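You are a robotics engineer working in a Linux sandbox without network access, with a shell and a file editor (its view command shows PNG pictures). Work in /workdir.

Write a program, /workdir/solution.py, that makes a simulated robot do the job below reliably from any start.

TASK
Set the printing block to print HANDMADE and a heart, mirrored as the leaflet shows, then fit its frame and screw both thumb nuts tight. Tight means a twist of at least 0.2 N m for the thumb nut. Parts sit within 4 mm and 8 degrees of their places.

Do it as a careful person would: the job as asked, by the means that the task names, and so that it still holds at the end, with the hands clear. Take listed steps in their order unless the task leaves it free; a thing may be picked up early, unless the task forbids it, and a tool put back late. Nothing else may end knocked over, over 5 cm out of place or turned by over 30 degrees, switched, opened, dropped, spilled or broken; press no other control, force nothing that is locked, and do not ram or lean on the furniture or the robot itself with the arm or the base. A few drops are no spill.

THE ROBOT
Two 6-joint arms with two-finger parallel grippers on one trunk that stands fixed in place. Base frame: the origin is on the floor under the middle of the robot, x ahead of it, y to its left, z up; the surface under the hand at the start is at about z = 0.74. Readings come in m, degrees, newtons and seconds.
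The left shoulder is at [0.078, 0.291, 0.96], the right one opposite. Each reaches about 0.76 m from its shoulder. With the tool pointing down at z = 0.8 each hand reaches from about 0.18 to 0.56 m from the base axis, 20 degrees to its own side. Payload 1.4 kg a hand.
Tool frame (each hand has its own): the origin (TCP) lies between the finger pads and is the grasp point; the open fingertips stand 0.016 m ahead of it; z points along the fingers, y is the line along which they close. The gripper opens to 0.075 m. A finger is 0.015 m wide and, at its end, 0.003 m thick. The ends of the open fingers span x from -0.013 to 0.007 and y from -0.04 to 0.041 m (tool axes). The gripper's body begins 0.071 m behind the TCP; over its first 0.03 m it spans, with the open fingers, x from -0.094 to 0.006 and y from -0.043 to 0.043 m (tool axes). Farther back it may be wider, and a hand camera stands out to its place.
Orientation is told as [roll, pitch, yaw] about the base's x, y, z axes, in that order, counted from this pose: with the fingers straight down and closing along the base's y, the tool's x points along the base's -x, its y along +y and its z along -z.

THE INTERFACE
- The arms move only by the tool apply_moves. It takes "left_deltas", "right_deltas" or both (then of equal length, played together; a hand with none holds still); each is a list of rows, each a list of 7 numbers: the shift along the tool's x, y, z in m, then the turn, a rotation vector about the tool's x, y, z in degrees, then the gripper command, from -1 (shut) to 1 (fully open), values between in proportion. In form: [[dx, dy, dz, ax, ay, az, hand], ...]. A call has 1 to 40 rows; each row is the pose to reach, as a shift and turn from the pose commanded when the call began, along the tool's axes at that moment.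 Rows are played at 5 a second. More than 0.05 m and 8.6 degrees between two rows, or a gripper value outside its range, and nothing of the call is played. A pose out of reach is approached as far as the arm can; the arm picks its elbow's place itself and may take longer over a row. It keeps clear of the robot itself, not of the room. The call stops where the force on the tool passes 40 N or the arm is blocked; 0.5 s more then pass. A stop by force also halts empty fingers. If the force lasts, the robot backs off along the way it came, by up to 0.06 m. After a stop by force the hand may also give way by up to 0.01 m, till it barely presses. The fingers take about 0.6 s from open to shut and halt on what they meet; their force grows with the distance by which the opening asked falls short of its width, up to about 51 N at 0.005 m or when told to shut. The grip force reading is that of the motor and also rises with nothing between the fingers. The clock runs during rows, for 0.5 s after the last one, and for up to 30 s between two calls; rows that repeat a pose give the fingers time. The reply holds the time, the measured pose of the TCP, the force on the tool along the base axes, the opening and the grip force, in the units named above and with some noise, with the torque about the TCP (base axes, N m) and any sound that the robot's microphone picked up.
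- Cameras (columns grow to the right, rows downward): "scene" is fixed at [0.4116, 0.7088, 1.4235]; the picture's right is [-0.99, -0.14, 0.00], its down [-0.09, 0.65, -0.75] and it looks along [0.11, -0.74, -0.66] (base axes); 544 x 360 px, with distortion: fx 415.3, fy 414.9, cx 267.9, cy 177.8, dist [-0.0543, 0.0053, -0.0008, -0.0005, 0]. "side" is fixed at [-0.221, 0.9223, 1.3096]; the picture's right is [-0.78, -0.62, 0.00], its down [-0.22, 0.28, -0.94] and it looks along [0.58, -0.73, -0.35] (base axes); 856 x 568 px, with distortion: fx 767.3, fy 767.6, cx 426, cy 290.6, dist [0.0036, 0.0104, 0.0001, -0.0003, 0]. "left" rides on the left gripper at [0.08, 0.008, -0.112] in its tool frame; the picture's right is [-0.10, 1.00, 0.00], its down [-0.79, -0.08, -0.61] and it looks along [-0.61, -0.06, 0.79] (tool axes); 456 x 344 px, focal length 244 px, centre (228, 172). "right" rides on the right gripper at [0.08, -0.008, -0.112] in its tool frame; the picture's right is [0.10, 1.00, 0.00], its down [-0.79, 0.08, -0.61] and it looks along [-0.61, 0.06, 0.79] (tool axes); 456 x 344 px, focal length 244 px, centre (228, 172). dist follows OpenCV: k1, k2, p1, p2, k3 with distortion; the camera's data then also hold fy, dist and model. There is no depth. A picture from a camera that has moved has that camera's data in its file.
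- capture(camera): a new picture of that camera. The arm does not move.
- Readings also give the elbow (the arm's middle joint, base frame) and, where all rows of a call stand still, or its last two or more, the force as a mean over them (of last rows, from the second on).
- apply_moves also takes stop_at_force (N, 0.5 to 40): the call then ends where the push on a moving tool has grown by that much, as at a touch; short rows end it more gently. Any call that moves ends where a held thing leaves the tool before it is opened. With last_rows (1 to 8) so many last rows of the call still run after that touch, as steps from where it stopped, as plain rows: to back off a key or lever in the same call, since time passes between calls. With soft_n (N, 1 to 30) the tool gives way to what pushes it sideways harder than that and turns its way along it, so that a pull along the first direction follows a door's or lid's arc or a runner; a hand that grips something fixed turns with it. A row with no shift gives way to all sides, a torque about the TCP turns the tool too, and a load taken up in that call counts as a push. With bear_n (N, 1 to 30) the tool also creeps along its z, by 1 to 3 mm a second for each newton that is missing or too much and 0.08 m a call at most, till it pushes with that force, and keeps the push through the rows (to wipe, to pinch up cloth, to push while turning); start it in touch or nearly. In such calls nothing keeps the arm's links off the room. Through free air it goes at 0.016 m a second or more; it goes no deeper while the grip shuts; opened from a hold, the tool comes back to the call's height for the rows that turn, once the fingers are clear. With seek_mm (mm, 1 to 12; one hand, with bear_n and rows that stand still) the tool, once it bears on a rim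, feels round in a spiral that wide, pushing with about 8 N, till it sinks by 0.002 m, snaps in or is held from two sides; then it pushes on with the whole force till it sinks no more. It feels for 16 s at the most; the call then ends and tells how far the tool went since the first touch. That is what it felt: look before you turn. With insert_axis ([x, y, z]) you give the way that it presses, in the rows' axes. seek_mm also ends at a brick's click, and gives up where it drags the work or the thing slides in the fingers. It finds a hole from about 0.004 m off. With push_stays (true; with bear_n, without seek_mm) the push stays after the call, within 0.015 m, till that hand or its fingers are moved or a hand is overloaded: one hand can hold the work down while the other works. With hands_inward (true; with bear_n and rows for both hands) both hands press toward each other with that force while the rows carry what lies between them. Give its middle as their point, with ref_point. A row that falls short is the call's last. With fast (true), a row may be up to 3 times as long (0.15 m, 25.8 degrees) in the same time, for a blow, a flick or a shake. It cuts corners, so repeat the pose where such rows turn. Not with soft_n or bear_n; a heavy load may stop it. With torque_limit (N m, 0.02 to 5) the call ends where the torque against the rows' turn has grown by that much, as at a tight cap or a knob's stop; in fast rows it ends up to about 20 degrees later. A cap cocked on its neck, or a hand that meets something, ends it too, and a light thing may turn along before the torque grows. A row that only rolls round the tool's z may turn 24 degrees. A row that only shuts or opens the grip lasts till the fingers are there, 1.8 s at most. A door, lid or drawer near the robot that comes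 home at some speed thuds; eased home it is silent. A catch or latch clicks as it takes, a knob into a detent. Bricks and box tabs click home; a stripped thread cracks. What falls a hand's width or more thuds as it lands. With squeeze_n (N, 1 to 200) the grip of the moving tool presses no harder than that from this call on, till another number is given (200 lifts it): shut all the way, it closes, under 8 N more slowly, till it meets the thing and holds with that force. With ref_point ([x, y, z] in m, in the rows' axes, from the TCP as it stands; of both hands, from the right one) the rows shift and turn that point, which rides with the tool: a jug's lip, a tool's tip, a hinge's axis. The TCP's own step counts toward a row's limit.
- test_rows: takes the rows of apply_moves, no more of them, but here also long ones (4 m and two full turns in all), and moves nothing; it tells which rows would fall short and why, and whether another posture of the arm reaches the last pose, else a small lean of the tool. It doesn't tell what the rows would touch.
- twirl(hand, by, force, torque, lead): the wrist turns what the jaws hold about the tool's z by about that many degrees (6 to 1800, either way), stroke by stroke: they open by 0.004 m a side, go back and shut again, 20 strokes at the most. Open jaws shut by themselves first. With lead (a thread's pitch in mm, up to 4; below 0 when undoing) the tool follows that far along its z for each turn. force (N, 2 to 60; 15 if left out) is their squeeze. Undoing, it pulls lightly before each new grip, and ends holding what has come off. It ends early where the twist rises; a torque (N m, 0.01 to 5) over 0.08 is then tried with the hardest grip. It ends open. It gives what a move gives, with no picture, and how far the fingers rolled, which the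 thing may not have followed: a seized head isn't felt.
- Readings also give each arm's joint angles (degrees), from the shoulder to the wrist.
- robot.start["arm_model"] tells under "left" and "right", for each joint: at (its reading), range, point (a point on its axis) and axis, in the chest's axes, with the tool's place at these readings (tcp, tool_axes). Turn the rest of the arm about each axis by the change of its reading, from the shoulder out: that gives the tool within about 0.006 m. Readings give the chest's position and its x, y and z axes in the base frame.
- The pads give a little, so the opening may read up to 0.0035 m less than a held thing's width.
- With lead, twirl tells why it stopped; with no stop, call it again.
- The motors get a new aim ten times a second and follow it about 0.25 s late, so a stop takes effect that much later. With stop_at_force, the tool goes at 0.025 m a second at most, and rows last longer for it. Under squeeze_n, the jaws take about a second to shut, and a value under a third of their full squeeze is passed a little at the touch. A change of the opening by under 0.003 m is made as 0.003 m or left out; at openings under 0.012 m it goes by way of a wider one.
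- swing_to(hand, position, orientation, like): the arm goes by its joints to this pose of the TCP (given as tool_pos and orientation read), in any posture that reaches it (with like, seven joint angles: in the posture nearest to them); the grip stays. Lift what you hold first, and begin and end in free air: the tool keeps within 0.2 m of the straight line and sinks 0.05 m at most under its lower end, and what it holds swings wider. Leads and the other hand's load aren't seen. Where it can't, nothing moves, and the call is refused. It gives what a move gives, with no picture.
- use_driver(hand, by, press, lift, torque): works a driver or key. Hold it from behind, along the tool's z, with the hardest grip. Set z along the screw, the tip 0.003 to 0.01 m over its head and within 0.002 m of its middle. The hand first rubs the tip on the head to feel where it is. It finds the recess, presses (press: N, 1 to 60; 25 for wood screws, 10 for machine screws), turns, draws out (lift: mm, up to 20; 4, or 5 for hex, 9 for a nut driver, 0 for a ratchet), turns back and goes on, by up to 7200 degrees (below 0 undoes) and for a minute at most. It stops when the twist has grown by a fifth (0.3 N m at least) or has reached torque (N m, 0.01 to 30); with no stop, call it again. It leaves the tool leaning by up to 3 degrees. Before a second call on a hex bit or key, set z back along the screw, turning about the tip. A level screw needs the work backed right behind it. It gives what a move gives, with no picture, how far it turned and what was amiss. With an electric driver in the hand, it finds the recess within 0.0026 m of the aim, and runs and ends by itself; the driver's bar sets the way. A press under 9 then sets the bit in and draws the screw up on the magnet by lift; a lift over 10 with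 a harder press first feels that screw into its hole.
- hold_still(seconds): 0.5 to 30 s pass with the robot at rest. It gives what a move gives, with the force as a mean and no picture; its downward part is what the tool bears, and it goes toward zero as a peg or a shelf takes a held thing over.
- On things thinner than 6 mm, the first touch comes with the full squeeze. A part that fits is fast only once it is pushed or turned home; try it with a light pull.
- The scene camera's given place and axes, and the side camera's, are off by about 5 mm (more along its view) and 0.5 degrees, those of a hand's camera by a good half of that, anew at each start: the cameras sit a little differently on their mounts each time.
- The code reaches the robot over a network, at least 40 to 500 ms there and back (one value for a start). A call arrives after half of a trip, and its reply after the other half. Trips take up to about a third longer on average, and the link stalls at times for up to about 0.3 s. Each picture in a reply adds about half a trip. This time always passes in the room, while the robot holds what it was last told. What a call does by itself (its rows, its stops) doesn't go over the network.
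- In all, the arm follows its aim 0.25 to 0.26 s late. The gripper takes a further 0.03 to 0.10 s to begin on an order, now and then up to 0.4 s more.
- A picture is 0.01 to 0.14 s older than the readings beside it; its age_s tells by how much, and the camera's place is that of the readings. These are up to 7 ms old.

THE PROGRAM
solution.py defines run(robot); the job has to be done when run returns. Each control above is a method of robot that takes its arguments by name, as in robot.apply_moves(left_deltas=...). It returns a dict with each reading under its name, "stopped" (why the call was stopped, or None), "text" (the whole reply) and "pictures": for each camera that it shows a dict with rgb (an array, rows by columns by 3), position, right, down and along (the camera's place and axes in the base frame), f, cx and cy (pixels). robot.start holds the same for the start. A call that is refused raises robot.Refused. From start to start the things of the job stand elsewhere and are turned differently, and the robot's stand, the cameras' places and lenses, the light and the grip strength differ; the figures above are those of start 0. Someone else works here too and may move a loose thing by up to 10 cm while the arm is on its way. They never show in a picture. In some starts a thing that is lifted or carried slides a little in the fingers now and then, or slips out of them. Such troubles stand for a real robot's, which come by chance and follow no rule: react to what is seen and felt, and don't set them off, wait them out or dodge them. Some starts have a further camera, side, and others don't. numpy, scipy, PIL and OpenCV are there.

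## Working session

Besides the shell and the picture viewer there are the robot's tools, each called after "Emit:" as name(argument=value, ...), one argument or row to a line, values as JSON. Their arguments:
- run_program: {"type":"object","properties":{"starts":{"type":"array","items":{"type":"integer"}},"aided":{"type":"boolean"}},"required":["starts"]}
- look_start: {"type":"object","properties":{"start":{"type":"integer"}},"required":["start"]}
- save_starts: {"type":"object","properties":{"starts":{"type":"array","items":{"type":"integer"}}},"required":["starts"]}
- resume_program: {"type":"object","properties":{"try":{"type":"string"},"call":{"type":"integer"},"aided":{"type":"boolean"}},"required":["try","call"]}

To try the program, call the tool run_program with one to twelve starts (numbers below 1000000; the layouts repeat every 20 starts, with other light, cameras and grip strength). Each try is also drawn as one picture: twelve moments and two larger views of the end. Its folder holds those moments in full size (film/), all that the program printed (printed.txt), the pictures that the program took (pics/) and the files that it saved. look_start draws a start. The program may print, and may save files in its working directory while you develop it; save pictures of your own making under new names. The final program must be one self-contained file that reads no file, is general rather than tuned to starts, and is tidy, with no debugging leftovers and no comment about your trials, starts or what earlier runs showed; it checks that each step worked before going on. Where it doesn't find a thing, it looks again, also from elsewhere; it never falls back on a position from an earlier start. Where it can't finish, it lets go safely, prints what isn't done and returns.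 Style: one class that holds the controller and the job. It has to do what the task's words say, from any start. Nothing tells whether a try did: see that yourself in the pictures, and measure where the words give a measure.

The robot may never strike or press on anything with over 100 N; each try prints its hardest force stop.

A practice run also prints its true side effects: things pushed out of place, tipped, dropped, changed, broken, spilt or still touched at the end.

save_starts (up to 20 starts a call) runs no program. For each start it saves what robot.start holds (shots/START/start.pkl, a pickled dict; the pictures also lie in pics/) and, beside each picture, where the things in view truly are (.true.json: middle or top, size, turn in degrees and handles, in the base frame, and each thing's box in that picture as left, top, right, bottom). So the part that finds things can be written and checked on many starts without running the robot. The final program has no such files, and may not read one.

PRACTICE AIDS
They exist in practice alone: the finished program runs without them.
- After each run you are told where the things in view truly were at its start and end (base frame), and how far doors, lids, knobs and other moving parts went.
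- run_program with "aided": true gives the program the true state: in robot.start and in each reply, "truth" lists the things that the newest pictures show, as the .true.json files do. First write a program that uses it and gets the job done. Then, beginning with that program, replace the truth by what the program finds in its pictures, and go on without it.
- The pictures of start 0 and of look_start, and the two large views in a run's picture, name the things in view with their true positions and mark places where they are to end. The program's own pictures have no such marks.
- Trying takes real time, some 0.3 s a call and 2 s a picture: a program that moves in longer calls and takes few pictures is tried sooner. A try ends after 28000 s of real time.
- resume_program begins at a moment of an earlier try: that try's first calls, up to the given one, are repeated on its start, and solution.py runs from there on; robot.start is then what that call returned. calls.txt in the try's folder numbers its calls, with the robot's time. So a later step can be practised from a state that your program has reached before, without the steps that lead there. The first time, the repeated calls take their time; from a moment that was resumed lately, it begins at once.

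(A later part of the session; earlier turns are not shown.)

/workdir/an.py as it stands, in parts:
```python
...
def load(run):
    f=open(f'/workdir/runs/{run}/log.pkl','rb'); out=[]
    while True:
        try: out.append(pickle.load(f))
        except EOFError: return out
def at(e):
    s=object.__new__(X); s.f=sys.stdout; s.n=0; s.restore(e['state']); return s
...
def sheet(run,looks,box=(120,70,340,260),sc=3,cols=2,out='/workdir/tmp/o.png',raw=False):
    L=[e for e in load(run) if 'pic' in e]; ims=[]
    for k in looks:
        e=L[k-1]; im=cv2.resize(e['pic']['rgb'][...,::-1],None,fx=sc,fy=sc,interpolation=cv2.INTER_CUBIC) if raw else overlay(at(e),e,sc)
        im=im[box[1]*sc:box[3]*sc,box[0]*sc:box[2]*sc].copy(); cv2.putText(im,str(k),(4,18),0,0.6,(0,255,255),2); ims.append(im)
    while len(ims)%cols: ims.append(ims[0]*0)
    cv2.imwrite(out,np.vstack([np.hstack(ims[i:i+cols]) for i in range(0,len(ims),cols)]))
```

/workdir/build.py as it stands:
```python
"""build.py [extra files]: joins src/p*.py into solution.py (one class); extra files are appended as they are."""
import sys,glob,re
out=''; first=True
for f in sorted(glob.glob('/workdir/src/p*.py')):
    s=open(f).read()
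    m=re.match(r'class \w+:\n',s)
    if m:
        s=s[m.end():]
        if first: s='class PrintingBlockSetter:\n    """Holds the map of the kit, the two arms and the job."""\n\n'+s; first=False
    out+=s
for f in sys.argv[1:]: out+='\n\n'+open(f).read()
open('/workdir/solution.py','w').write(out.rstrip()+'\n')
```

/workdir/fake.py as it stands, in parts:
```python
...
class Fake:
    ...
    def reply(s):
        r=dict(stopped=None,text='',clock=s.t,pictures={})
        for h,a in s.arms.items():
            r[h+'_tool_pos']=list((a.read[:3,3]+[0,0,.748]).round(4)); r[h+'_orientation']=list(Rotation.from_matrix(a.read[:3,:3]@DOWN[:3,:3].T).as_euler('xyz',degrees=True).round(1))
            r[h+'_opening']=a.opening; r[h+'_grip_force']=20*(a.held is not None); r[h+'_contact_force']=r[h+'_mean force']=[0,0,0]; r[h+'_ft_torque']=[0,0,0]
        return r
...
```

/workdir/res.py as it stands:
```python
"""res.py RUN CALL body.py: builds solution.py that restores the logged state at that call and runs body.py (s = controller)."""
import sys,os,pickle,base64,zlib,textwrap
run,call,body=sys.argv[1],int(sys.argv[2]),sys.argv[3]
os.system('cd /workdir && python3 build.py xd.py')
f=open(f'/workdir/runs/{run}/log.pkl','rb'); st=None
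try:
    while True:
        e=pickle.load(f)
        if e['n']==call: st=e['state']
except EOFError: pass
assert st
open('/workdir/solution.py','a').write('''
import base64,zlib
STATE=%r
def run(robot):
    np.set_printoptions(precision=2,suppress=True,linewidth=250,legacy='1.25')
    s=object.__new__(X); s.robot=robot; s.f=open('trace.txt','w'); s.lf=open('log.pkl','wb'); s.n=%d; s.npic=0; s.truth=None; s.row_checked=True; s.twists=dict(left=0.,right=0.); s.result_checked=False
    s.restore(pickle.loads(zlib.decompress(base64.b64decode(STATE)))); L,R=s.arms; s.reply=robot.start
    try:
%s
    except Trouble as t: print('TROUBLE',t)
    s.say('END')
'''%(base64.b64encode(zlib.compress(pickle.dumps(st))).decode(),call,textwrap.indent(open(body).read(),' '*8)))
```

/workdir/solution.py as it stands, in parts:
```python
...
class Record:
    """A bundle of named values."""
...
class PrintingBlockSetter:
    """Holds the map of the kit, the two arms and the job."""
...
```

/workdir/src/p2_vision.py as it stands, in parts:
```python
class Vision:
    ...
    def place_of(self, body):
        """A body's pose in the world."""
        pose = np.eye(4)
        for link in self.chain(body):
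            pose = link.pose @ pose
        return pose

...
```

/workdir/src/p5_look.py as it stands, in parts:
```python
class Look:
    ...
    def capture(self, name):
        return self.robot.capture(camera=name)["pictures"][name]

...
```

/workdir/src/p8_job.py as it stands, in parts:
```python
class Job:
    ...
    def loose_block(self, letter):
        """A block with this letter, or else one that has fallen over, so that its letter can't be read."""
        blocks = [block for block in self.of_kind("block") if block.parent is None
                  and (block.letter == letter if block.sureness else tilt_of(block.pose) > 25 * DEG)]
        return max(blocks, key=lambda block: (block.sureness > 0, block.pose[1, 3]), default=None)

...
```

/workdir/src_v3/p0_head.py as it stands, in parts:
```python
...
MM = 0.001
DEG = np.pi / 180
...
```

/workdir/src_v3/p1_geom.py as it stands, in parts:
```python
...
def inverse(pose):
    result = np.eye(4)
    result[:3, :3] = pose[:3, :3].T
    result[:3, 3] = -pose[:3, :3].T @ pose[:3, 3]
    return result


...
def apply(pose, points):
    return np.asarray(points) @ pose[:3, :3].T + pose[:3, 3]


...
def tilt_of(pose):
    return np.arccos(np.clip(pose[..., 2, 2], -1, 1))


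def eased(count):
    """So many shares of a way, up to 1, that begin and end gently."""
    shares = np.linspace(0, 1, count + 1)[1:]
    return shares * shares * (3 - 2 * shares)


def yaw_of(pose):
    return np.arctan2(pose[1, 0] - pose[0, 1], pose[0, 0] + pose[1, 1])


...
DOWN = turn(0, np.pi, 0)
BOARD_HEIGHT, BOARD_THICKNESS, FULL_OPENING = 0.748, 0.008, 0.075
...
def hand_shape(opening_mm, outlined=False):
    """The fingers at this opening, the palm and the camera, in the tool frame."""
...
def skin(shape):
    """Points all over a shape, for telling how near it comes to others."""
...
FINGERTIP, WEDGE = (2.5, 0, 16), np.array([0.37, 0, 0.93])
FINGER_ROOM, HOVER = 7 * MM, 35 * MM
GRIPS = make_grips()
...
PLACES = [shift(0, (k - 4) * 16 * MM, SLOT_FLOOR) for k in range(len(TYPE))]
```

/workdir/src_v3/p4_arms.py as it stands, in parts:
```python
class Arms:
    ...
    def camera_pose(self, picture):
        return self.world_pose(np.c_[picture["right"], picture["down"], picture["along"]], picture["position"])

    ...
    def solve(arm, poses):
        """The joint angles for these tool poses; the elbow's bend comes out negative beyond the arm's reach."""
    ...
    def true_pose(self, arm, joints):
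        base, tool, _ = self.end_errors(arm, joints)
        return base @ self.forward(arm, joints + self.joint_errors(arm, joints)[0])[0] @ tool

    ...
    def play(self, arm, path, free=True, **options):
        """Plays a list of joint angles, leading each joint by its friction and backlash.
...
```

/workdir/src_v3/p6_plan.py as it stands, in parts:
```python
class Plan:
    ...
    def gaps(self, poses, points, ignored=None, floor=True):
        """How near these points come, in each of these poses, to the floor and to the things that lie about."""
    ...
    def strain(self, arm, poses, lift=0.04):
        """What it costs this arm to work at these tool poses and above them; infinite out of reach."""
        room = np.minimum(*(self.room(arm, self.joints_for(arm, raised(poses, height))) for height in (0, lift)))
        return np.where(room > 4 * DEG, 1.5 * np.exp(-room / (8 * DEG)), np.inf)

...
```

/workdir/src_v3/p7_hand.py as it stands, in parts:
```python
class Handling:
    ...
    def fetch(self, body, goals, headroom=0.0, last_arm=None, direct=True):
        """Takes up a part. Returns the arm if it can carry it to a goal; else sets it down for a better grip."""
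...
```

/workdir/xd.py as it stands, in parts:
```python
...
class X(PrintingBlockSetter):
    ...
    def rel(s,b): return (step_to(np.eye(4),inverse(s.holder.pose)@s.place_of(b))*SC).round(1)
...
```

Emit:
resume_program(
  try="023_start9",
  call=14,
  aided=true,
)

```text
start 9: the program ran to its end; ended at 61 s after 14 calls; force stops 0; side effects: type h is still touched; picture: runs/026_start9/film.png
truly, at the start (base frame, m): type holder middle [0.467, 0.084, 0.768], turned -90.0 degrees; letter h block middle [0.548, -0.101, 0.766], turned -84.0 degrees; letter a block middle [0.477, 0.329, 0.766], turned -88.0 degrees; letter n block middle [0.547, 0.269, 0.766], turned -93.0 degrees; letter d block middle [0.407, 0.269, 0.766], turned -86.0 degrees; letter m block middle [0.478, -0.101, 0.766], turned -94.0 degrees; letter a block middle [0.478, -0.161, 0.766], turned -87.0 degrees; letter d block middle [0.548, -0.161, 0.766], turned 87.0 degrees; letter e block middle [0.408, -0.101, 0.766], turned 93.0 degrees; heart block middle [0.477, 0.269, 0.766], turned 90.0 degrees; locking frame middle [0.602, 0.084, 0.763], turned -90.0 degrees; thumb nut middle [0.394, 0.128, 0.754], turned -90.0 degrees; thumb nut middle [0.394, 0.04, 0.754], turned -90.0 degrees; letter t block middle [0.407, 0.329, 0.766], turned -96.0 degrees; letter l block middle [0.547, 0.329, 0.766], turned -85.0 degrees; printing project board middle [0.512, 0.084, 0.751], turned -90.0 degrees
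truly, at the end (base frame, m): type holder middle [0.46, 0.121, 0.768], turned -97.0 degrees; letter h block middle [0.466, 0.019, 0.826], turned -90.0 degrees; letter a block middle [0.477, 0.329, 0.766], turned -88.0 degrees; letter n block middle [0.547, 0.269, 0.766], turned -93.0 degrees; letter d block middle [0.407, 0.269, 0.766], turned -86.0 degrees; letter m block middle [0.477, -0.101, 0.766], turned -94.0 degrees; letter a block middle [0.478, -0.161, 0.766], turned -87.0 degrees; letter d block middle [0.548, -0.161, 0.766], turned 87.0 degrees; letter e block middle [0.408, -0.101, 0.766], turned 93.0 degrees; heart block middle [0.477, 0.269, 0.766], turned 90.0 degrees; locking frame middle [0.602, 0.084, 0.763], turned -90.0 degrees; thumb nut middle [0.394, 0.128, 0.754], turned -90.0 degrees; thumb nut middle [0.394, 0.04, 0.754], turned -90.0 degrees; printing project board middle [0.512, 0.084, 0.751], turned -90.0 degrees; letter k block middle [0.408, -0.161, 0.766], turned -90.0 degrees; letter t block middle [0.407, 0.329, 0.766], turned -96.0 degrees
end clock: 56.2
left_tool_pos: [0.2753, 0.405, 0.909]
left_orientation: [0.3, 1.3, -2.9]
left_contact_force: [0.8, -0.7, -0.1]
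left_ft_torque: [0.03, -0.03, 0.01]
left_opening: 0.075
left_grip_force: 0.1
left_joint angles: [-21.2, 4.8, 0.0, 116.2, 60.0, 90.8, -24.1]
left_elbow: [0.0989, 0.315, 1.223]
right_tool_pos: [0.46, 0.0082, 0.831]
right_orientation: [-6.9, -21.1, 92.4]
right_contact_force: [0.7, -1.4, -4.0]
right_ft_torque: [-0.06, 0.06, 0.05]
right_opening: 0.0174
right_grip_force: 27.2
right_joint angles: [37.2, 46.9, 0.0, 72.9, 42.2, 77.0, -51.8]
right_elbow: [0.229, -0.1709, 1.1409]
right joints allow a turn about the tool's z of: [170.0, -60.0]
chest position: [-0.0001, -0.0, 0.9599]
chest axes: [[1.0, 0.0, 0.0], [0.0, 1.0, 0.0], [0.0, 0.0, 1.0]] [  37.06   46.92   59.08 -124.02   13.03   51.88] [  37.17   46.66   58.72 -125.77   13.53   51.99]
0 [464.19  10.8   88.26] [  37.17   46.32   59.11 -124.96   12.89   51.83] 0.095 [([0.46, 0.121, 0.768], 0), ([0.444, 0.001, 0.8], 8)]
1 [464.25  10.84  88.32] [  37.17   46.27   59.19 -125.06   12.88   51.83] 0.103 [([0.46, 0.121, 0.768], 0), ([0.463, 0.015, 0.821], 10)]
2 [466.13  12.26  89.96] [  37.17   46.33   58.81 -125.15   12.89   51.86] 0.12 [([0.46, 0.121, 0.768], 0), ([0.466, 0.018, 0.825], 11)]
3 [466.14  12.38  90.09] [  37.18   46.32   58.79 -125.15   12.89   51.85] 0.105 [([0.46, 0.121, 0.768], 0), ([0.466, 0.018, 0.826], 11)]
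4 [466.15  12.39  90.12] [  37.18   46.3    58.82 -125.18   12.89   51.85] 0.099 [([0.46, 0.121, 0.768], 0), ([0.466, 0.018, 0.826], 11)]
5 [466.26  12.51  90.24] [  37.18   46.32   58.77 -125.16   12.89   51.85] 0.096 [([0.46, 0.121, 0.768], 0), ([0.466, 0.019, 0.826], 11)]
TROUBLE x
```

```bash
cd /workdir && cat > b4.py <<'E'
def show(tag,n=3):
    a=R; out=[]
    for k in range(n):
        r=robot.capture(camera='right'); T=r['truth']
        j=s.solve(a,s.camera_pose(r['pictures']['right'])@inverse(a.mount))
        est=apply(s.true_pose(a,j)@h.pose,[0,0,0.018])+[0,0,BOARD_HEIGHT]
        out.append(((np.array([t['centre'] for t in T if ' h ' in t['name']][0])-est)*1e3).round())
    print(tag,'miss',((a.joints-a.aim)/DEG).round(1),'j',(a.aim/DEG).round(),*out)
h=s.loose_block('H'); arm=s.fetch(h,[s.holder.pose@PLACES[0]])
show('risen')
A=R.aim-np.array([0,6,0,0,0,0])*DEG; B=np.array([37.2,46.5-6,58.9,-125.8,13.4,52])*DEG
def go(J,n): s.play(R,[R.aim+(J-R.aim)*k for k in eased(n)])
go(A,6); show('up')
for n in (9,9,18):
    go(B,n); show('B %d'%n); go(A,n); show('A %d'%n)
go(B,18)
C=B+np.array([0,-22,40,-20,0,0])*DEG
go(C,9); show('C'); go(B,9); show('B')
E
python3 res.py 023_start9 14 b4.py
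```

```text
(no output)
```

Emit:
resume_program(
  try="023_start9",
  call=14,
  aided=true,
)

```text
start 9: the program ran to its end; ended at 105 s after 45 calls; force stops 0; side effects: type h is still touched; picture: runs/027_start9/film.png
truly, at the start (base frame, m): type holder middle [0.467, 0.084, 0.768], turned -90.0 degrees; letter h block middle [0.548, -0.101, 0.766], turned -84.0 degrees; letter a block middle [0.477, 0.329, 0.766], turned -88.0 degrees; letter n block middle [0.547, 0.269, 0.766], turned -93.0 degrees; letter d block middle [0.407, 0.269, 0.766], turned -86.0 degrees; letter m block middle [0.478, -0.101, 0.766], turned -94.0 degrees; letter a block middle [0.478, -0.161, 0.766], turned -87.0 degrees; letter d block middle [0.548, -0.161, 0.766], turned 87.0 degrees; letter e block middle [0.408, -0.101, 0.766], turned 93.0 degrees; heart block middle [0.477, 0.269, 0.766], turned 90.0 degrees; locking frame middle [0.602, 0.084, 0.763], turned -90.0 degrees; thumb nut middle [0.394, 0.128, 0.754], turned -90.0 degrees; thumb nut middle [0.394, 0.04, 0.754], turned -90.0 degrees; letter t block middle [0.407, 0.329, 0.766], turned -96.0 degrees; letter l block middle [0.547, 0.329, 0.766], turned -85.0 degrees; printing project board middle [0.512, 0.084, 0.751], turned -90.0 degrees
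truly, at the end (base frame, m): type holder middle [0.467, 0.084, 0.768], turned -90.0 degrees; letter h block middle [0.474, 0.031, 0.881], turned -90.0 degrees; letter a block middle [0.477, 0.329, 0.766], turned -88.0 degrees; letter n block middle [0.547, 0.269, 0.766], turned -93.0 degrees; letter d block middle [0.407, 0.269, 0.766], turned -86.0 degrees; letter m block middle [0.478, -0.101, 0.766], turned -94.0 degrees; letter a block middle [0.478, -0.161, 0.766], turned -87.0 degrees; letter d block middle [0.548, -0.161, 0.766], turned 87.0 degrees; letter e block middle [0.408, -0.101, 0.766], turned 93.0 degrees; heart block middle [0.477, 0.269, 0.766], turned 90.0 degrees; locking frame middle [0.602, 0.084, 0.763], turned -90.0 degrees; thumb nut middle [0.394, 0.128, 0.754], turned -90.0 degrees; thumb nut middle [0.394, 0.04, 0.754], turned -90.0 degrees; printing project board middle [0.512, 0.084, 0.751], turned -90.0 degrees; letter t block middle [0.407, 0.329, 0.766], turned -96.0 degrees; letter k block middle [0.408, -0.161, 0.766], turned -90.0 degrees
risen miss [ 0.  -0.9  1.  -1.5 -0.2  0.3] j [ 19.  72.  14. -93.  24.  76.] [-9.  7. -4.] [-9.  7. -4.] [-9.  7. -4.]
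up miss [-0.1  3.  -6.2  3.5 -0.2  0.2] j [ 19.  66.  14. -93.  24.  76.] [-13.   6.  -6.] [-13.   6.  -6.] [-13.   6.  -6.]
B 9 miss [ 0.   0.1  0.  -0.2  0.3 -0.2] j [  37.   40.   59. -126.   13.   52.] [-37. -19. -48.] [-20.  -6. -27.] [-6.  6. -6.]
A 9 miss [-0.1  0.4  0.4  0.7 -0.1 -0.1] j [ 19.  66.  14. -93.  24.  76.] [ 1. 12.  8.] [-8.  8. -5.] [-7.  8. -5.]
B 9 miss [-0.2 -0.1  0.5  0.3  0.1  0.3] j [  37.   40.   59. -126.   13.   52.] [-5.  6. -6.] [-5.  6. -4.] [-5.  6. -4.]
A 9 miss [ 0.2 -1.2  2.2 -1.9 -0.1 -0.5] j [ 19.  66.  14. -93.  24.  76.] [-3. 10.  2.] [-7.  8. -4.] [-7.  8. -4.]
B 18 miss [-0.  -0.  -0.2  0.1  0.1  0.2] j [  37.   40.   59. -126.   13.   52.] [-4.  7. -4.] [-4.  7. -4.] [-4.  7. -4.]
A 18 miss [-0.  -0.8  1.1 -0.8  0.  -0.2] j [ 19.  66.  14. -93.  24.  76.] [-7.  9. -2.] [-7.  9. -2.] [-7.  9. -3.]
C miss [ 0.1 -0.2 -0.1  0.5 -0.1 -0.2] j [  37.   18.   99. -146.   13.   52.] [-5.  6. -3.] [-5.  6. -3.] [-5.  6. -3.]
B miss [ 0.  -0.1  0.2 -0.4 -0.2 -0.3] j [  37.   40.   59. -126.   13.   52.] [-6.  9. -3.] [-5.  9. -3.] [-5.  9. -3.]
```

```bash
cd /workdir && cat > b4.py <<'E'
def show(tag,n=2):
    a=R; out=[]; jr=s.reply['right_joint angles']
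    for k in range(n):
        r=robot.capture(camera='right'); T=r['truth']
        j=s.solve(a,s.camera_pose(r['pictures']['right'])@inverse(a.mount))
        est=apply(s.true_pose(a,j)@h.pose,[0,0,0.018])+[0,0,BOARD_HEIGHT]
        out.append(((np.array([t['centre'] for t in T if ' h ' in t['name']][0])-est)*1e3).round())
    print(tag,'read',jr[1],jr[3],jr[4],'mine',(a.joints[1:4]/DEG).round(1),'aim',(a.aim[1:4]/DEG).round(),*out)
h=s.loose_block('H'); arm=s.fetch(h,[s.holder.pose@PLACES[0]])
show('risen',1)
B=np.array([30,46.5-6,58.9,-125.8,13.4,52])*DEG
def go(J,n): s.play(R,[R.aim+(J-R.aim)*k for k in eased(n)])
go(R.aim-np.array([0,6,-5,0,0,0])*DEG,6); go(B,25); show('B')
for bend in (30,24,20,16,12):
    A=B+np.array([0,0.55,-1,0.45,0,0])*(58.9-bend)*DEG
    go(A,14); show('A %d'%bend); go(A-np.array([0,3,0,0,0,0])*DEG,5); show(' up',1); go(B,9); show('  B')
E
python3 res.py 023_start9 14 b4.py; python3 -c "
import pickle
d=pickle.load(open('/workdir/shots/9/start.pkl','rb')); m=d['arm_model']['right']; print(m['range'],m['at'])
exec(open('/workdir/an.py').read().replace(\"exec(open('/workdir/solution.py').read())\",\"exec(open('/workdir/solution.py').read().split('import base64')[0])\"))
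s=PrintingBlockSetter(Record(start=d)); a=s.arms[1]; print(a.links*1e3,a.joints/DEG,d['right_joint angles'])"
```

```text
[[-148.0, 173.0], [-88.0, 118.0], [0.0, 0.0], [2.0, 175.0], [-88.0, 88.0], [2.0, 178.0], [-118.0, 118.0]] [-23.44, 6.16, 0.0, 100.62, 73.65, 90.56, -22.8]
[[  59.9 -300.   171. ]
 [  20.     0.    40.9]
 [   0.     0.   264. ]
 [   0.     0.   252.2]
 [  -0.1    0.   -74. ]
 [   0.     0.     0. ]] [-23.4   6.1  86.9 -92.6  -0.6  22.8] [-23.4, 6.2, 0.0, 100.6, 73.7, 90.6, -22.8]
```

Emit:
resume_program(
  try="023_start9",
  call=14,
  aided=true,
)

```text
start 9: the program ran to its end; ended at 127 s after 53 calls; force stops 0; side effects: type h is still touched; picture: runs/028_start9/film.png
truly, at the start (base frame, m): type holder middle [0.467, 0.084, 0.768], turned -90.0 degrees; letter h block middle [0.548, -0.101, 0.766], turned -84.0 degrees; letter a block middle [0.477, 0.329, 0.766], turned -88.0 degrees; letter n block middle [0.547, 0.269, 0.766], turned -93.0 degrees; letter d block middle [0.407, 0.269, 0.766], turned -86.0 degrees; letter m block middle [0.478, -0.101, 0.766], turned -94.0 degrees; letter a block middle [0.478, -0.161, 0.766], turned -87.0 degrees; letter d block middle [0.548, -0.161, 0.766], turned 87.0 degrees; letter e block middle [0.408, -0.101, 0.766], turned 93.0 degrees; heart block middle [0.477, 0.269, 0.766], turned 90.0 degrees; locking frame middle [0.602, 0.084, 0.763], turned -90.0 degrees; thumb nut middle [0.394, 0.128, 0.754], turned -90.0 degrees; thumb nut middle [0.394, 0.04, 0.754], turned -90.0 degrees; letter t block middle [0.407, 0.329, 0.766], turned -96.0 degrees; letter l block middle [0.547, 0.329, 0.766], turned -85.0 degrees; printing project board middle [0.512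, 0.084, 0.751], turned -90.0 degrees
truly, at the end (base frame, m): type holder middle [0.467, 0.084, 0.768], turned -90.0 degrees; letter h block middle [0.513, -0.025, 0.883], turned -96.0 degrees; letter a block middle [0.477, 0.329, 0.766], turned -88.0 degrees; letter n block middle [0.547, 0.269, 0.766], turned -93.0 degrees; letter d block middle [0.407, 0.269, 0.766], turned -86.0 degrees; letter m block middle [0.478, -0.101, 0.766], turned -94.0 degrees; letter a block middle [0.478, -0.161, 0.766], turned -87.0 degrees; letter d block middle [0.548, -0.161, 0.766], turned 87.0 degrees; letter e block middle [0.408, -0.101, 0.766], turned 93.0 degrees; heart block middle [0.477, 0.269, 0.766], turned 90.0 degrees; locking frame middle [0.602, 0.084, 0.763], turned -90.0 degrees; thumb nut middle [0.394, 0.128, 0.754], turned -90.0 degrees; thumb nut middle [0.394, 0.04, 0.754], turned -90.0 degrees; printing project board middle [0.512, 0.084, 0.751], turned -90.0 degrees; letter t block middle [0.407, 0.329, 0.766], turned -96.0 degrees; letter k block middle [0.408, -0.161, 0.766], turned -90.0 degrees
risen read 73.8 24.2 75.7 mine [ 74.2   9.9 -90.2] aim [ 73.  12. -92.] [-12.   7.  -4.]
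B read 40.5 72.4 40.4 mine [  40.5   58.7 -125.8] aim [  40.   59. -126.] [-4.  8. -3.] [-4.  8. -3.]
A 30 read 56.1 44.5 52.9 mine [  56.1   30.6 -113.3] aim [  56.   30. -113.] [-4. 10. -2.] [-4. 10. -2.]
 up read 52.9 44.2 53.3 mine [  53.    30.4 -112.9] aim [  53.   30. -113.] [-3. 10. -3.]
  B read 40.5 72.7 40.3 mine [  40.6   58.9 -125.9] aim [  40.   59. -126.] [-5. 10. -4.] [-5. 10. -4.]
A 24 read 60.1 37.0 56.6 mine [  60.2   22.9 -109.4] aim [  60.   24. -110.] [-5. 10. -3.] [-5. 10. -3.]
 up read 56.2 38.5 56.0 mine [  56.3   24.7 -110.2] aim [  57.   24. -110.] [-4. 10. -4.]
  B read 40.5 72.8 40.1 mine [  40.6   59.  -126.2] aim [  40.   59. -126.] [-4.  9. -3.] [-4.  9. -3.]
A 20 read 62.4 32.8 58.2 mine [  62.4   18.9 -107.9] aim [  62.   20. -108.] [-4.  8. -3.] [-4.  8. -3.]
 up read 59.7 32.3 58.7 mine [  59.8   18.4 -107.4] aim [  59.   20. -108.] [-5.  9. -5.]
  B read 40.4 73.0 40.1 mine [  40.5   59.1 -126. ] aim [  40.   59. -126.] [-6. 10. -3.] [-6. 10. -3.]
A 16 read 62.9 32.2 58.1 mine [  63.    18.1 -108. ] aim [  64.   16. -106.] [-5.  8. -3.] [-5.  8. -3.]
 up read 61.7 28.4 60.6 mine [  61.7   14.8 -105.6] aim [  61.   16. -106.] [-5.  8. -5.]
  B read 40.5 73.4 40.5 mine [  40.6   59.6 -125.7] aim [  40.   59. -126.] [-5.  9. -4.] [-6.  9. -4.]
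A 12 read 68.1 22.5 63.9 mine [  68.1    8.6 -102.2] aim [  66.   12. -105.] [ 3. 13. 14.] [-8.  6. -6.]
 up read 62.2 27.2 60.8 mine [  62.4   13.1 -105.3] aim [  63.   12. -105.] [-6.  8. -5.]
  B read 40.3 73.5 39.7 mine [  40.3   59.8 -126.5] aim [  40.   59. -126.] [-9.  5. -9.] [-4.  8. -3.]
```

```bash
cd /workdir; python3 build.py xd.py; cat > tr.py <<'E'
"""tr.py RUN: prints when things truly moved between pictures (other than a few mm)"""
exec(open('an.py').read())
for run in sys.argv[1:]:
    L=[e for e in load(run) if 'pic' in e]; last=None
    for k,e in enumerate(L):
        h=[t for t in e['truth'] or [] if 'holder' in t['name']]
        if h:
            c=np.r_[np.array(h[0]['centre'][:2])*1e3,h[0]['yaw']]
            if last is not None and np.abs(c-last).max()>2: print(run,'look',k+1,'call',e['n'],last,'->',c)
            last=c
E
python3 tr.py 023_start{4,5,6,7} 022_start2; grep -E "STEP|TROUBLE|ROW|WATCH|PLAN frame" runs/023_start6/trace.txt | cut -c1-200 | head -40
```

```text
023_start6 look 54 call 211 [478.  54. -91.] -> [427.  58. -81.]
0 STEP find the kit t0 wall 0
14 STEP set the H in place 1 t29 wall 35
31 STEP set the A in place 2 t61 wall 73
50 STEP set the N in place 3 t102 wall 122
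63 STEP set the N in place 3 t124 wall 146
77 STEP set the D in place 4 t153 wall 188
93 STEP set the M in place 5 t182 wall 225
108 STEP set the A in place 6 t219 wall 273
122 STEP set the D in place 7 t248 wall 325
135 STEP set the D in place 7 t274 wall 351
152 STEP set the E in place 8 t315 wall 418
166 STEP set the E in place 8 t345 wall 451
183 STEP set the heart in place 9 t386 wall 517
199 STEP check the row t429 wall 577
201 ROW [('H', -64.5, 0.95), ('A', -48.6, 0.92), ('N', -32.6, 0.91), ('D', -17.0, 0.92), ('M', -1.3, 0.91), ('A', 14.4, 0.91), ('D', 30.5, 0.93), ('E', 46.1, 0.92), ('heart', 61.7, 0.96)]
201 STEP fit the frame t435 wall 582
201 PLAN frame None left psi -96 slant 42 tilt 14 cost 1.63 None 0.3s
212 WATCH [ 1.5 -0.1 63.2  0.6 -0.5  0.5] -> [ 54.5 -11.9  60.4  -5.   -0.7  -8.6] 65 0.57 ('true', array([ 50.57, -13.53,  66.  ]), 7, -91.0)
218 WATCH [ 1.  -0.9 49.6  0.1  0.1  0.5] -> [-1.4 -3.9 50.3 -1.2  0.7 -0.4] 53 0.73 ('true', array([-2.71, -4.65, 55.  ]), 4, -82.0)
221 WATCH [-0.7 -1.6 49.2 -0.2  0.3  0.1] -> [-0.1 -0.7 49.9 -0.2  0.5  0.2] 53 0.8 ('true', array([-1.28, -1.83, 54.  ]), 3, -82.0)
224 WATCH [ 2.1 -2.5 41.3 -0.1 -0.2  0.2] -> [ 2.3 -2.6 42.4  1.7  0.9  0. ] 52 1.0 ('true', array([ 1.54, -3.26, 46.  ]), 3, -81.0)
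229 WATCH [-0.5 -1.8 48.1 -0.2 -0.1 -0.2] -> [-1.2 -1.6 48.   0.4  0.4 -0.1] 46 1.0 ('true', array([-1.28, -1.83, 52.  ]), 1, -82.0)
232 WATCH [ 0.8 -3.3 41.9 -0.2 -0.6 -0.5] -> [ 1.4 -3.2 42.4  2.2  0.2 -0.1] 50 1.0 ('true', array([ 1.55, -3.26, 46.  ]), 2, -82.0)
235 WATCH [-0.4 -1.  48.6  0.3 -0.  -0.1] -> [-1.8 -1.3 48.3  0.8  0.3 -0.1] 46 1.0 ('true', array([-2.27, -1.69, 51.  ]), 1, -82.0)
238 WATCH [-0.6 -1.  48.5  0.1 -0.1 -0.2] -> [-0.5 -1.2 48.5 -0.  -0.  -0.4] 50 0.83 ('true', array([-0.29, -1.98, 52.  ]), 1, -82.0)
241 WATCH [-1.  -0.8 37.9 -0.1  0.  -0. ] -> [-0.8 -0.2 37.8 -0.2 -0.   0. ] 46 1.0 ('true', array([-1.13, -0.84, 41.  ]), 1, -81.0)
246 WATCH [-0.1 -0.7 42.3 -0.  -0.2 -0.1] -> [ 0.5 -0.3 42.8  0.  -0.1 -0.1] 48 1.0 ('true', array([-0.15, -0.99, 46.  ]), 0, -82.0)
249 WATCH [ 1.  -0.2 33.6  0.  -0.2  0.1] -> [ 0.9 -0.5 34.8  0.1 -0.4  0. ] 44 0.96 ('true', array([ 0.99, -0.15, 38.  ]), 0, -81.0)
252 STEP set the left nut on its stud t504 wall 748
252 TROUBLE the nut can't be gripped where it lies
252 STEP set the left nut on its stud t504 wall 748
252 TROUBLE the nut can't be gripped where it lies
252 STEP set the left nut on its stud t504 wall 749
252 TROUBLE the nut can't be gripped where it lies
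252 STEP set the left nut on its stud t504 wall 750
252 TROUBLE the nut can't be gripped where it lies
252 STEP set the left nut on its stud t504 wall 750
252 TROUBLE the nut can't be gripped where it lies
252 STEP set the left nut on its stud t504 wall 751
268 STEP set the left nut on its stud t546 wall 787
```

```bash
cd /workdir && awk '$1>=201 && $1<=219' runs/023_start6/trace.txt | cut -c1-220; python3 -c "
exec(open('an.py').read())
sheet('023_start6',[53,54,55,56],box=(0,0,456,344),sc=2,cols=2)
L=[e for e in load('023_start6') if 'pic' in e]
for k in (52,53,54,55):
    e=L[k-1]; s=at(e); print(k,[(t['name'][:10],np.round(t['centre'],4).tolist(),t['tilt'],t['yaw']) for t in e['truth'] if 'holder' in t['name'] or 'frame' in t['name']],(s.arms[0].joints/DEG).round(1), (s.arms[0].aim/DEG).round(1))
"
```

```text
201 look 52 l True 233 1.0 inn [-0.3 -0.3  0.8 -0.   0.  -0. ] 0.6s  
201 ROW [('H', -64.5, 0.95), ('A', -48.6, 0.92), ('N', -32.6, 0.91), ('D', -17.0, 0.92), ('M', -1.3, 0.91), ('A', 14.4, 0.91), ('D', 30.5, 0.93), ('E', 46.1, 0.92), ('heart', 61.7, 0.96)]
201 STEP fit the frame t435 wall 582
201 PLAN frame None left psi -96 slant 42 tilt 14 cost 1.63 None 0.3s
202   move l 26 t441 miss [-0.2  0.4 -0.4  0.1 -0.1  0.1] open 58.0 F [ 0. -0.  2.] Tz 0.06  
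203 look 53 l True 136 1.0 inn [-3.3 -0.2  0.5  0.   0.1 -0.1] 0.3s  
204   move l 6 t444 miss [-2.9  1.  -2.7  0.2  0.7 -0.1] open 58.0 F [-11.   3.   3.] Tz 0.0  
205   move l 2 t445 miss [-1.2 -0.3 -2.   0.1  0.3 -0.2] open 58.0 F [-10.   3.   2.] Tz 0.05  
206   move l 2 t446 miss [-0.9 -1.2  0.8 -0.5 -0.1 -0.2] open 58.0 F [-0.  0.  2.] Tz -0.02  
207   move l 2 t447 miss [ 0.8 -1.   1.  -0.6 -0.4 -0.1] open 43.2 F [-3.  2.  4.] Tz 0.06  
208   move l 6 t449 miss [-0.5  1.  -0.8 -0.4  0.4 -0. ] open 43.2 F [11. -3. -4.] Tz -0.01  
209   move l 12 t452 miss [ 4.4  0.4  0.8  0.2 -1.6  0.4] open 42.9 F [-4.  3.  0.] Tz -0.04  
210   move r 22 t457 miss [-1.6 -1.5 -0.5  0.   0.   0. ] open 74.6 F [-7. -4. -0.] Tz 0.08  
211 look 54 l True 122 0.38 inn [ 0.5 -0.5  0.3  0.  -0.   0.1] 2.2s ('held', 56, 0.39, array([ 0.7,  0.2,  1.7, -1.3, -4.9, -0.2])) [('frame', None, 56, 0.39, False), ('nut', None, 13, 0.0, True), ('block', 'D', 10, 0.0
212 look 55 r True 122 0.86 inn [-0.5 -0.2  0.3  0.1 -0.2  0. ] 1.8s  [('frame', None, 65, 0.57, False), ('nut', None, 0, 0.0, True), ('nut', None, 0, 0.0, True)]
212 WATCH [ 1.5 -0.1 63.2  0.6 -0.5  0.5] -> [ 54.5 -11.9  60.4  -5.   -0.7  -8.6] 65 0.57 ('true', array([ 50.57, -13.53,  66.  ]), 7, -91.0)
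213   move l 9 t464 miss [-3.5  0.4 -1.4  0.4  0.7 -0.3] open 42.9 F [ 6. -2. -2.] Tz -0.07  
214   move l 2 t465 miss [-2.5  0.7 -1.4  0.2  0.5  0.3] open 42.9 F [ 6. -2. -3.] Tz -0.04  
215   move l 2 t466 miss [-2.1  1.1 -1.4  0.2  0.5  0.4] open 42.9 F [ 1.  1. -2.] Tz -0.08  
216   move l 2 t467 miss [1.2 0.5 1.  0.1 0.1 0.5] open 42.9 F [ 2. -2. -3.] Tz 0.0  
217 look 56 l True 84 0.64 inn [-0.4 -0.   0.2 -0.   0.  -0. ] 1.9s ('held', 53, 0.41, array([-0.7, -1.4, -0.3,  0.6,  0. ,  0. ])) [('frame', None, 53, 0.41, False), ('nut', None, 0, 0.0, True)]
218 look 57 r True 90 0.82 inn [-0.   0.2 -0.4 -0.1  0.   0. ] 1.1s  [('holder', None, 16, 0.55, False), ('nut', None, 0, 0.0, True)]
218 WATCH [ 1.  -0.9 49.6  0.1  0.1  0.5] -> [-1.4 -3.9 50.3 -1.2  0.7 -0.4] 53 0.73 ('true', array([-2.71, -4.65, 55.  ]), 4, -82.0)
219   move l 2 t472 miss [-0.4 -0.3  0.6 -0.2  0.2  0.1] open 42.9 F [-2.  1. -2.] Tz -0.05  
52 [('type holde', [0.478, 0.054, 0.768], 0, -91.0), ('locking fr', [0.613, 0.052, 0.763], 0, -91.0)] [ -32.    44.1   54.9 -113.4   11.1   29. ] [ -32.    43.8   55.7 -113.4   11.2   28.7]
53 [('type holde', [0.478, 0.054, 0.768], 0, -91.0), ('locking fr', [0.613, 0.052, 0.763], 0, -91.0)] [ -18.    72.    21.5 -116.5  -33.2  -71.6] [ -18.    72.5   20.5 -115.8  -33.4  -71.7]
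54 [('type holde', [0.427, 0.058, 0.768], 0, -81.0), ('locking fr', [0.479, 0.052, 0.814], 7, -91.0)] [ -23.5   36.8   85.7 -149.1  -30.4  -65.7] [ -23.3   36.7   85.6 -148.7  -31.4  -66. ]
55 [('type holde', [0.427, 0.058, 0.768], 0, -81.0), ('locking fr', [0.479, 0.052, 0.814], 7, -91.0)] [ -23.5   36.8   85.7 -149.1  -30.4  -65.7] [ -23.3   36.7   85.6 -148.7  -31.4  -66. ]
```

View /workdir/tmp/o.png

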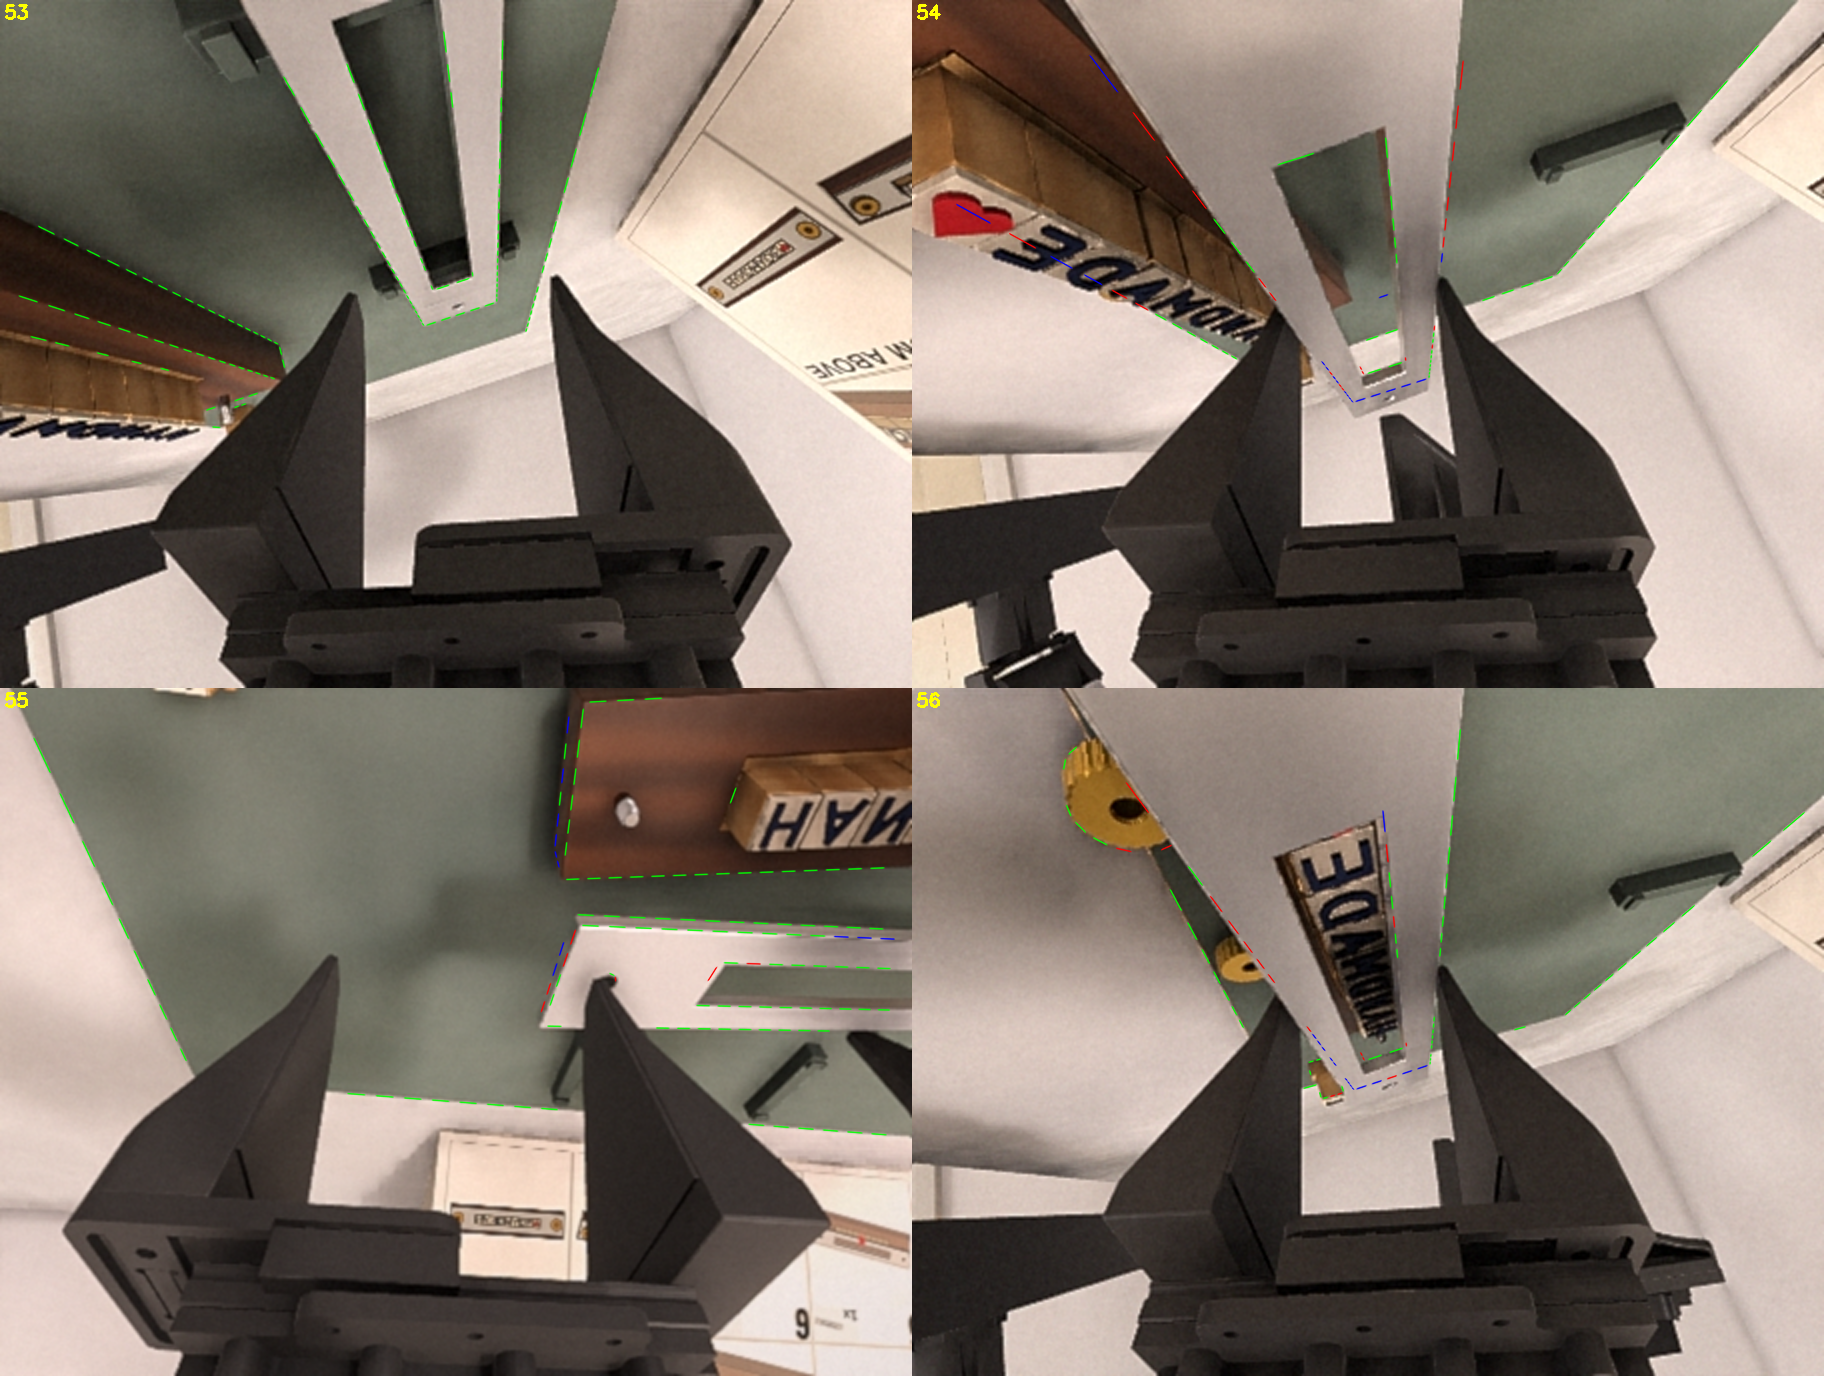

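```bash
cd /workdir && cat > t17.py <<'E'
exec(open('an.py').read())
L=load('023_start6'); e=[e for e in L if e['n']==252][-1]; s=at(e)
for b in s.bodies:
    if b.kind=='nut': print(b.lost,s.rel(b))
e=L[-1]; s=at(e)
for b in s.bodies:
    if b.kind=='nut':
        print(b.lost,s.rel(b))
        for g in GRIPS['nut']:
            T=s.place_of(b)@g.pose; slant=np.arccos(-T[2,:3]@WEDGE)/DEG
            st=[float(s.strain(a,T[None])[0]) for a in s.arms]
            if slant<70 and min(st)<9:
                pts=np.vstack([skin(hand_shape(round((g.width+2*r)/MM))) for r in (0,FINGER_ROOM)])
                gap=s.gaps(T[None],pts,b)[0]*1e3
                if gap>-2: print('  psi %.0f tilt %.0f slant %.0f'%(yaw_of(T@DOWN)/DEG,tilt_of(T@DOWN)/DEG,slant),np.round(st,2),'%.1f'%gap,'%.1f'%(s.gaps(T[None],pts,b,False)[0]*1e3))
E
python3 t17.py
```

```text
False [-35.1  56.2  12.3  87.2 -26.2 -26.2]
False [-42.6 -41.4   0.   -0.    0.  -13.4]
False [-35.2  55.7  12.3  87.2 -26.1 -26.1]
False [-42.6  46.    0.    0.    0.  -18.4]
  psi -10 tilt 45 slant 23 [0. 0.] -0.0 0.1
  psi -10 tilt 30 slant 8 [0. 0.] 0.0 0.0
  psi 20 tilt 45 slant 23 [0. 0.] -0.0 0.2
  psi 20 tilt 30 slant 8 [0. 0.] -0.4 -0.4
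  psi 20 tilt 15 slant 6 [0. 0.] -0.9 -0.9
  psi 170 tilt 15 slant 37 [inf 0.8] -0.3 -0.3
  psi 170 tilt 30 slant 52 [inf 0.5] -0.2 -0.2
  psi 170 tilt 45 slant 67 [inf 0.4] -1.9 -0.7
  psi -160 tilt 45 slant 67 [0.7 inf] -1.9 -0.6
True [-42.8 -41.4   0.    0.    0.  -18.4]
  psi -10 tilt 45 slant 23 [0. 0.] -0.0 3.3
  psi -10 tilt 30 slant 8 [0. 0.] 0.1 1.1
  psi 20 tilt 45 slant 23 [0. 0.] -0.0 5.6
  psi 20 tilt 30 slant 8 [0. 0.] 0.1 3.3
  psi 20 tilt 15 slant 6 [0. 0.] -0.7 -0.7
  psi -160 tilt 15 slant 37 [0.7 inf] 1.9 2.6
  psi -160 tilt 30 slant 52 [0.4 inf] 2.6 2.8
  psi -160 tilt 45 slant 67 [0.3 inf] -1.9 2.8
```

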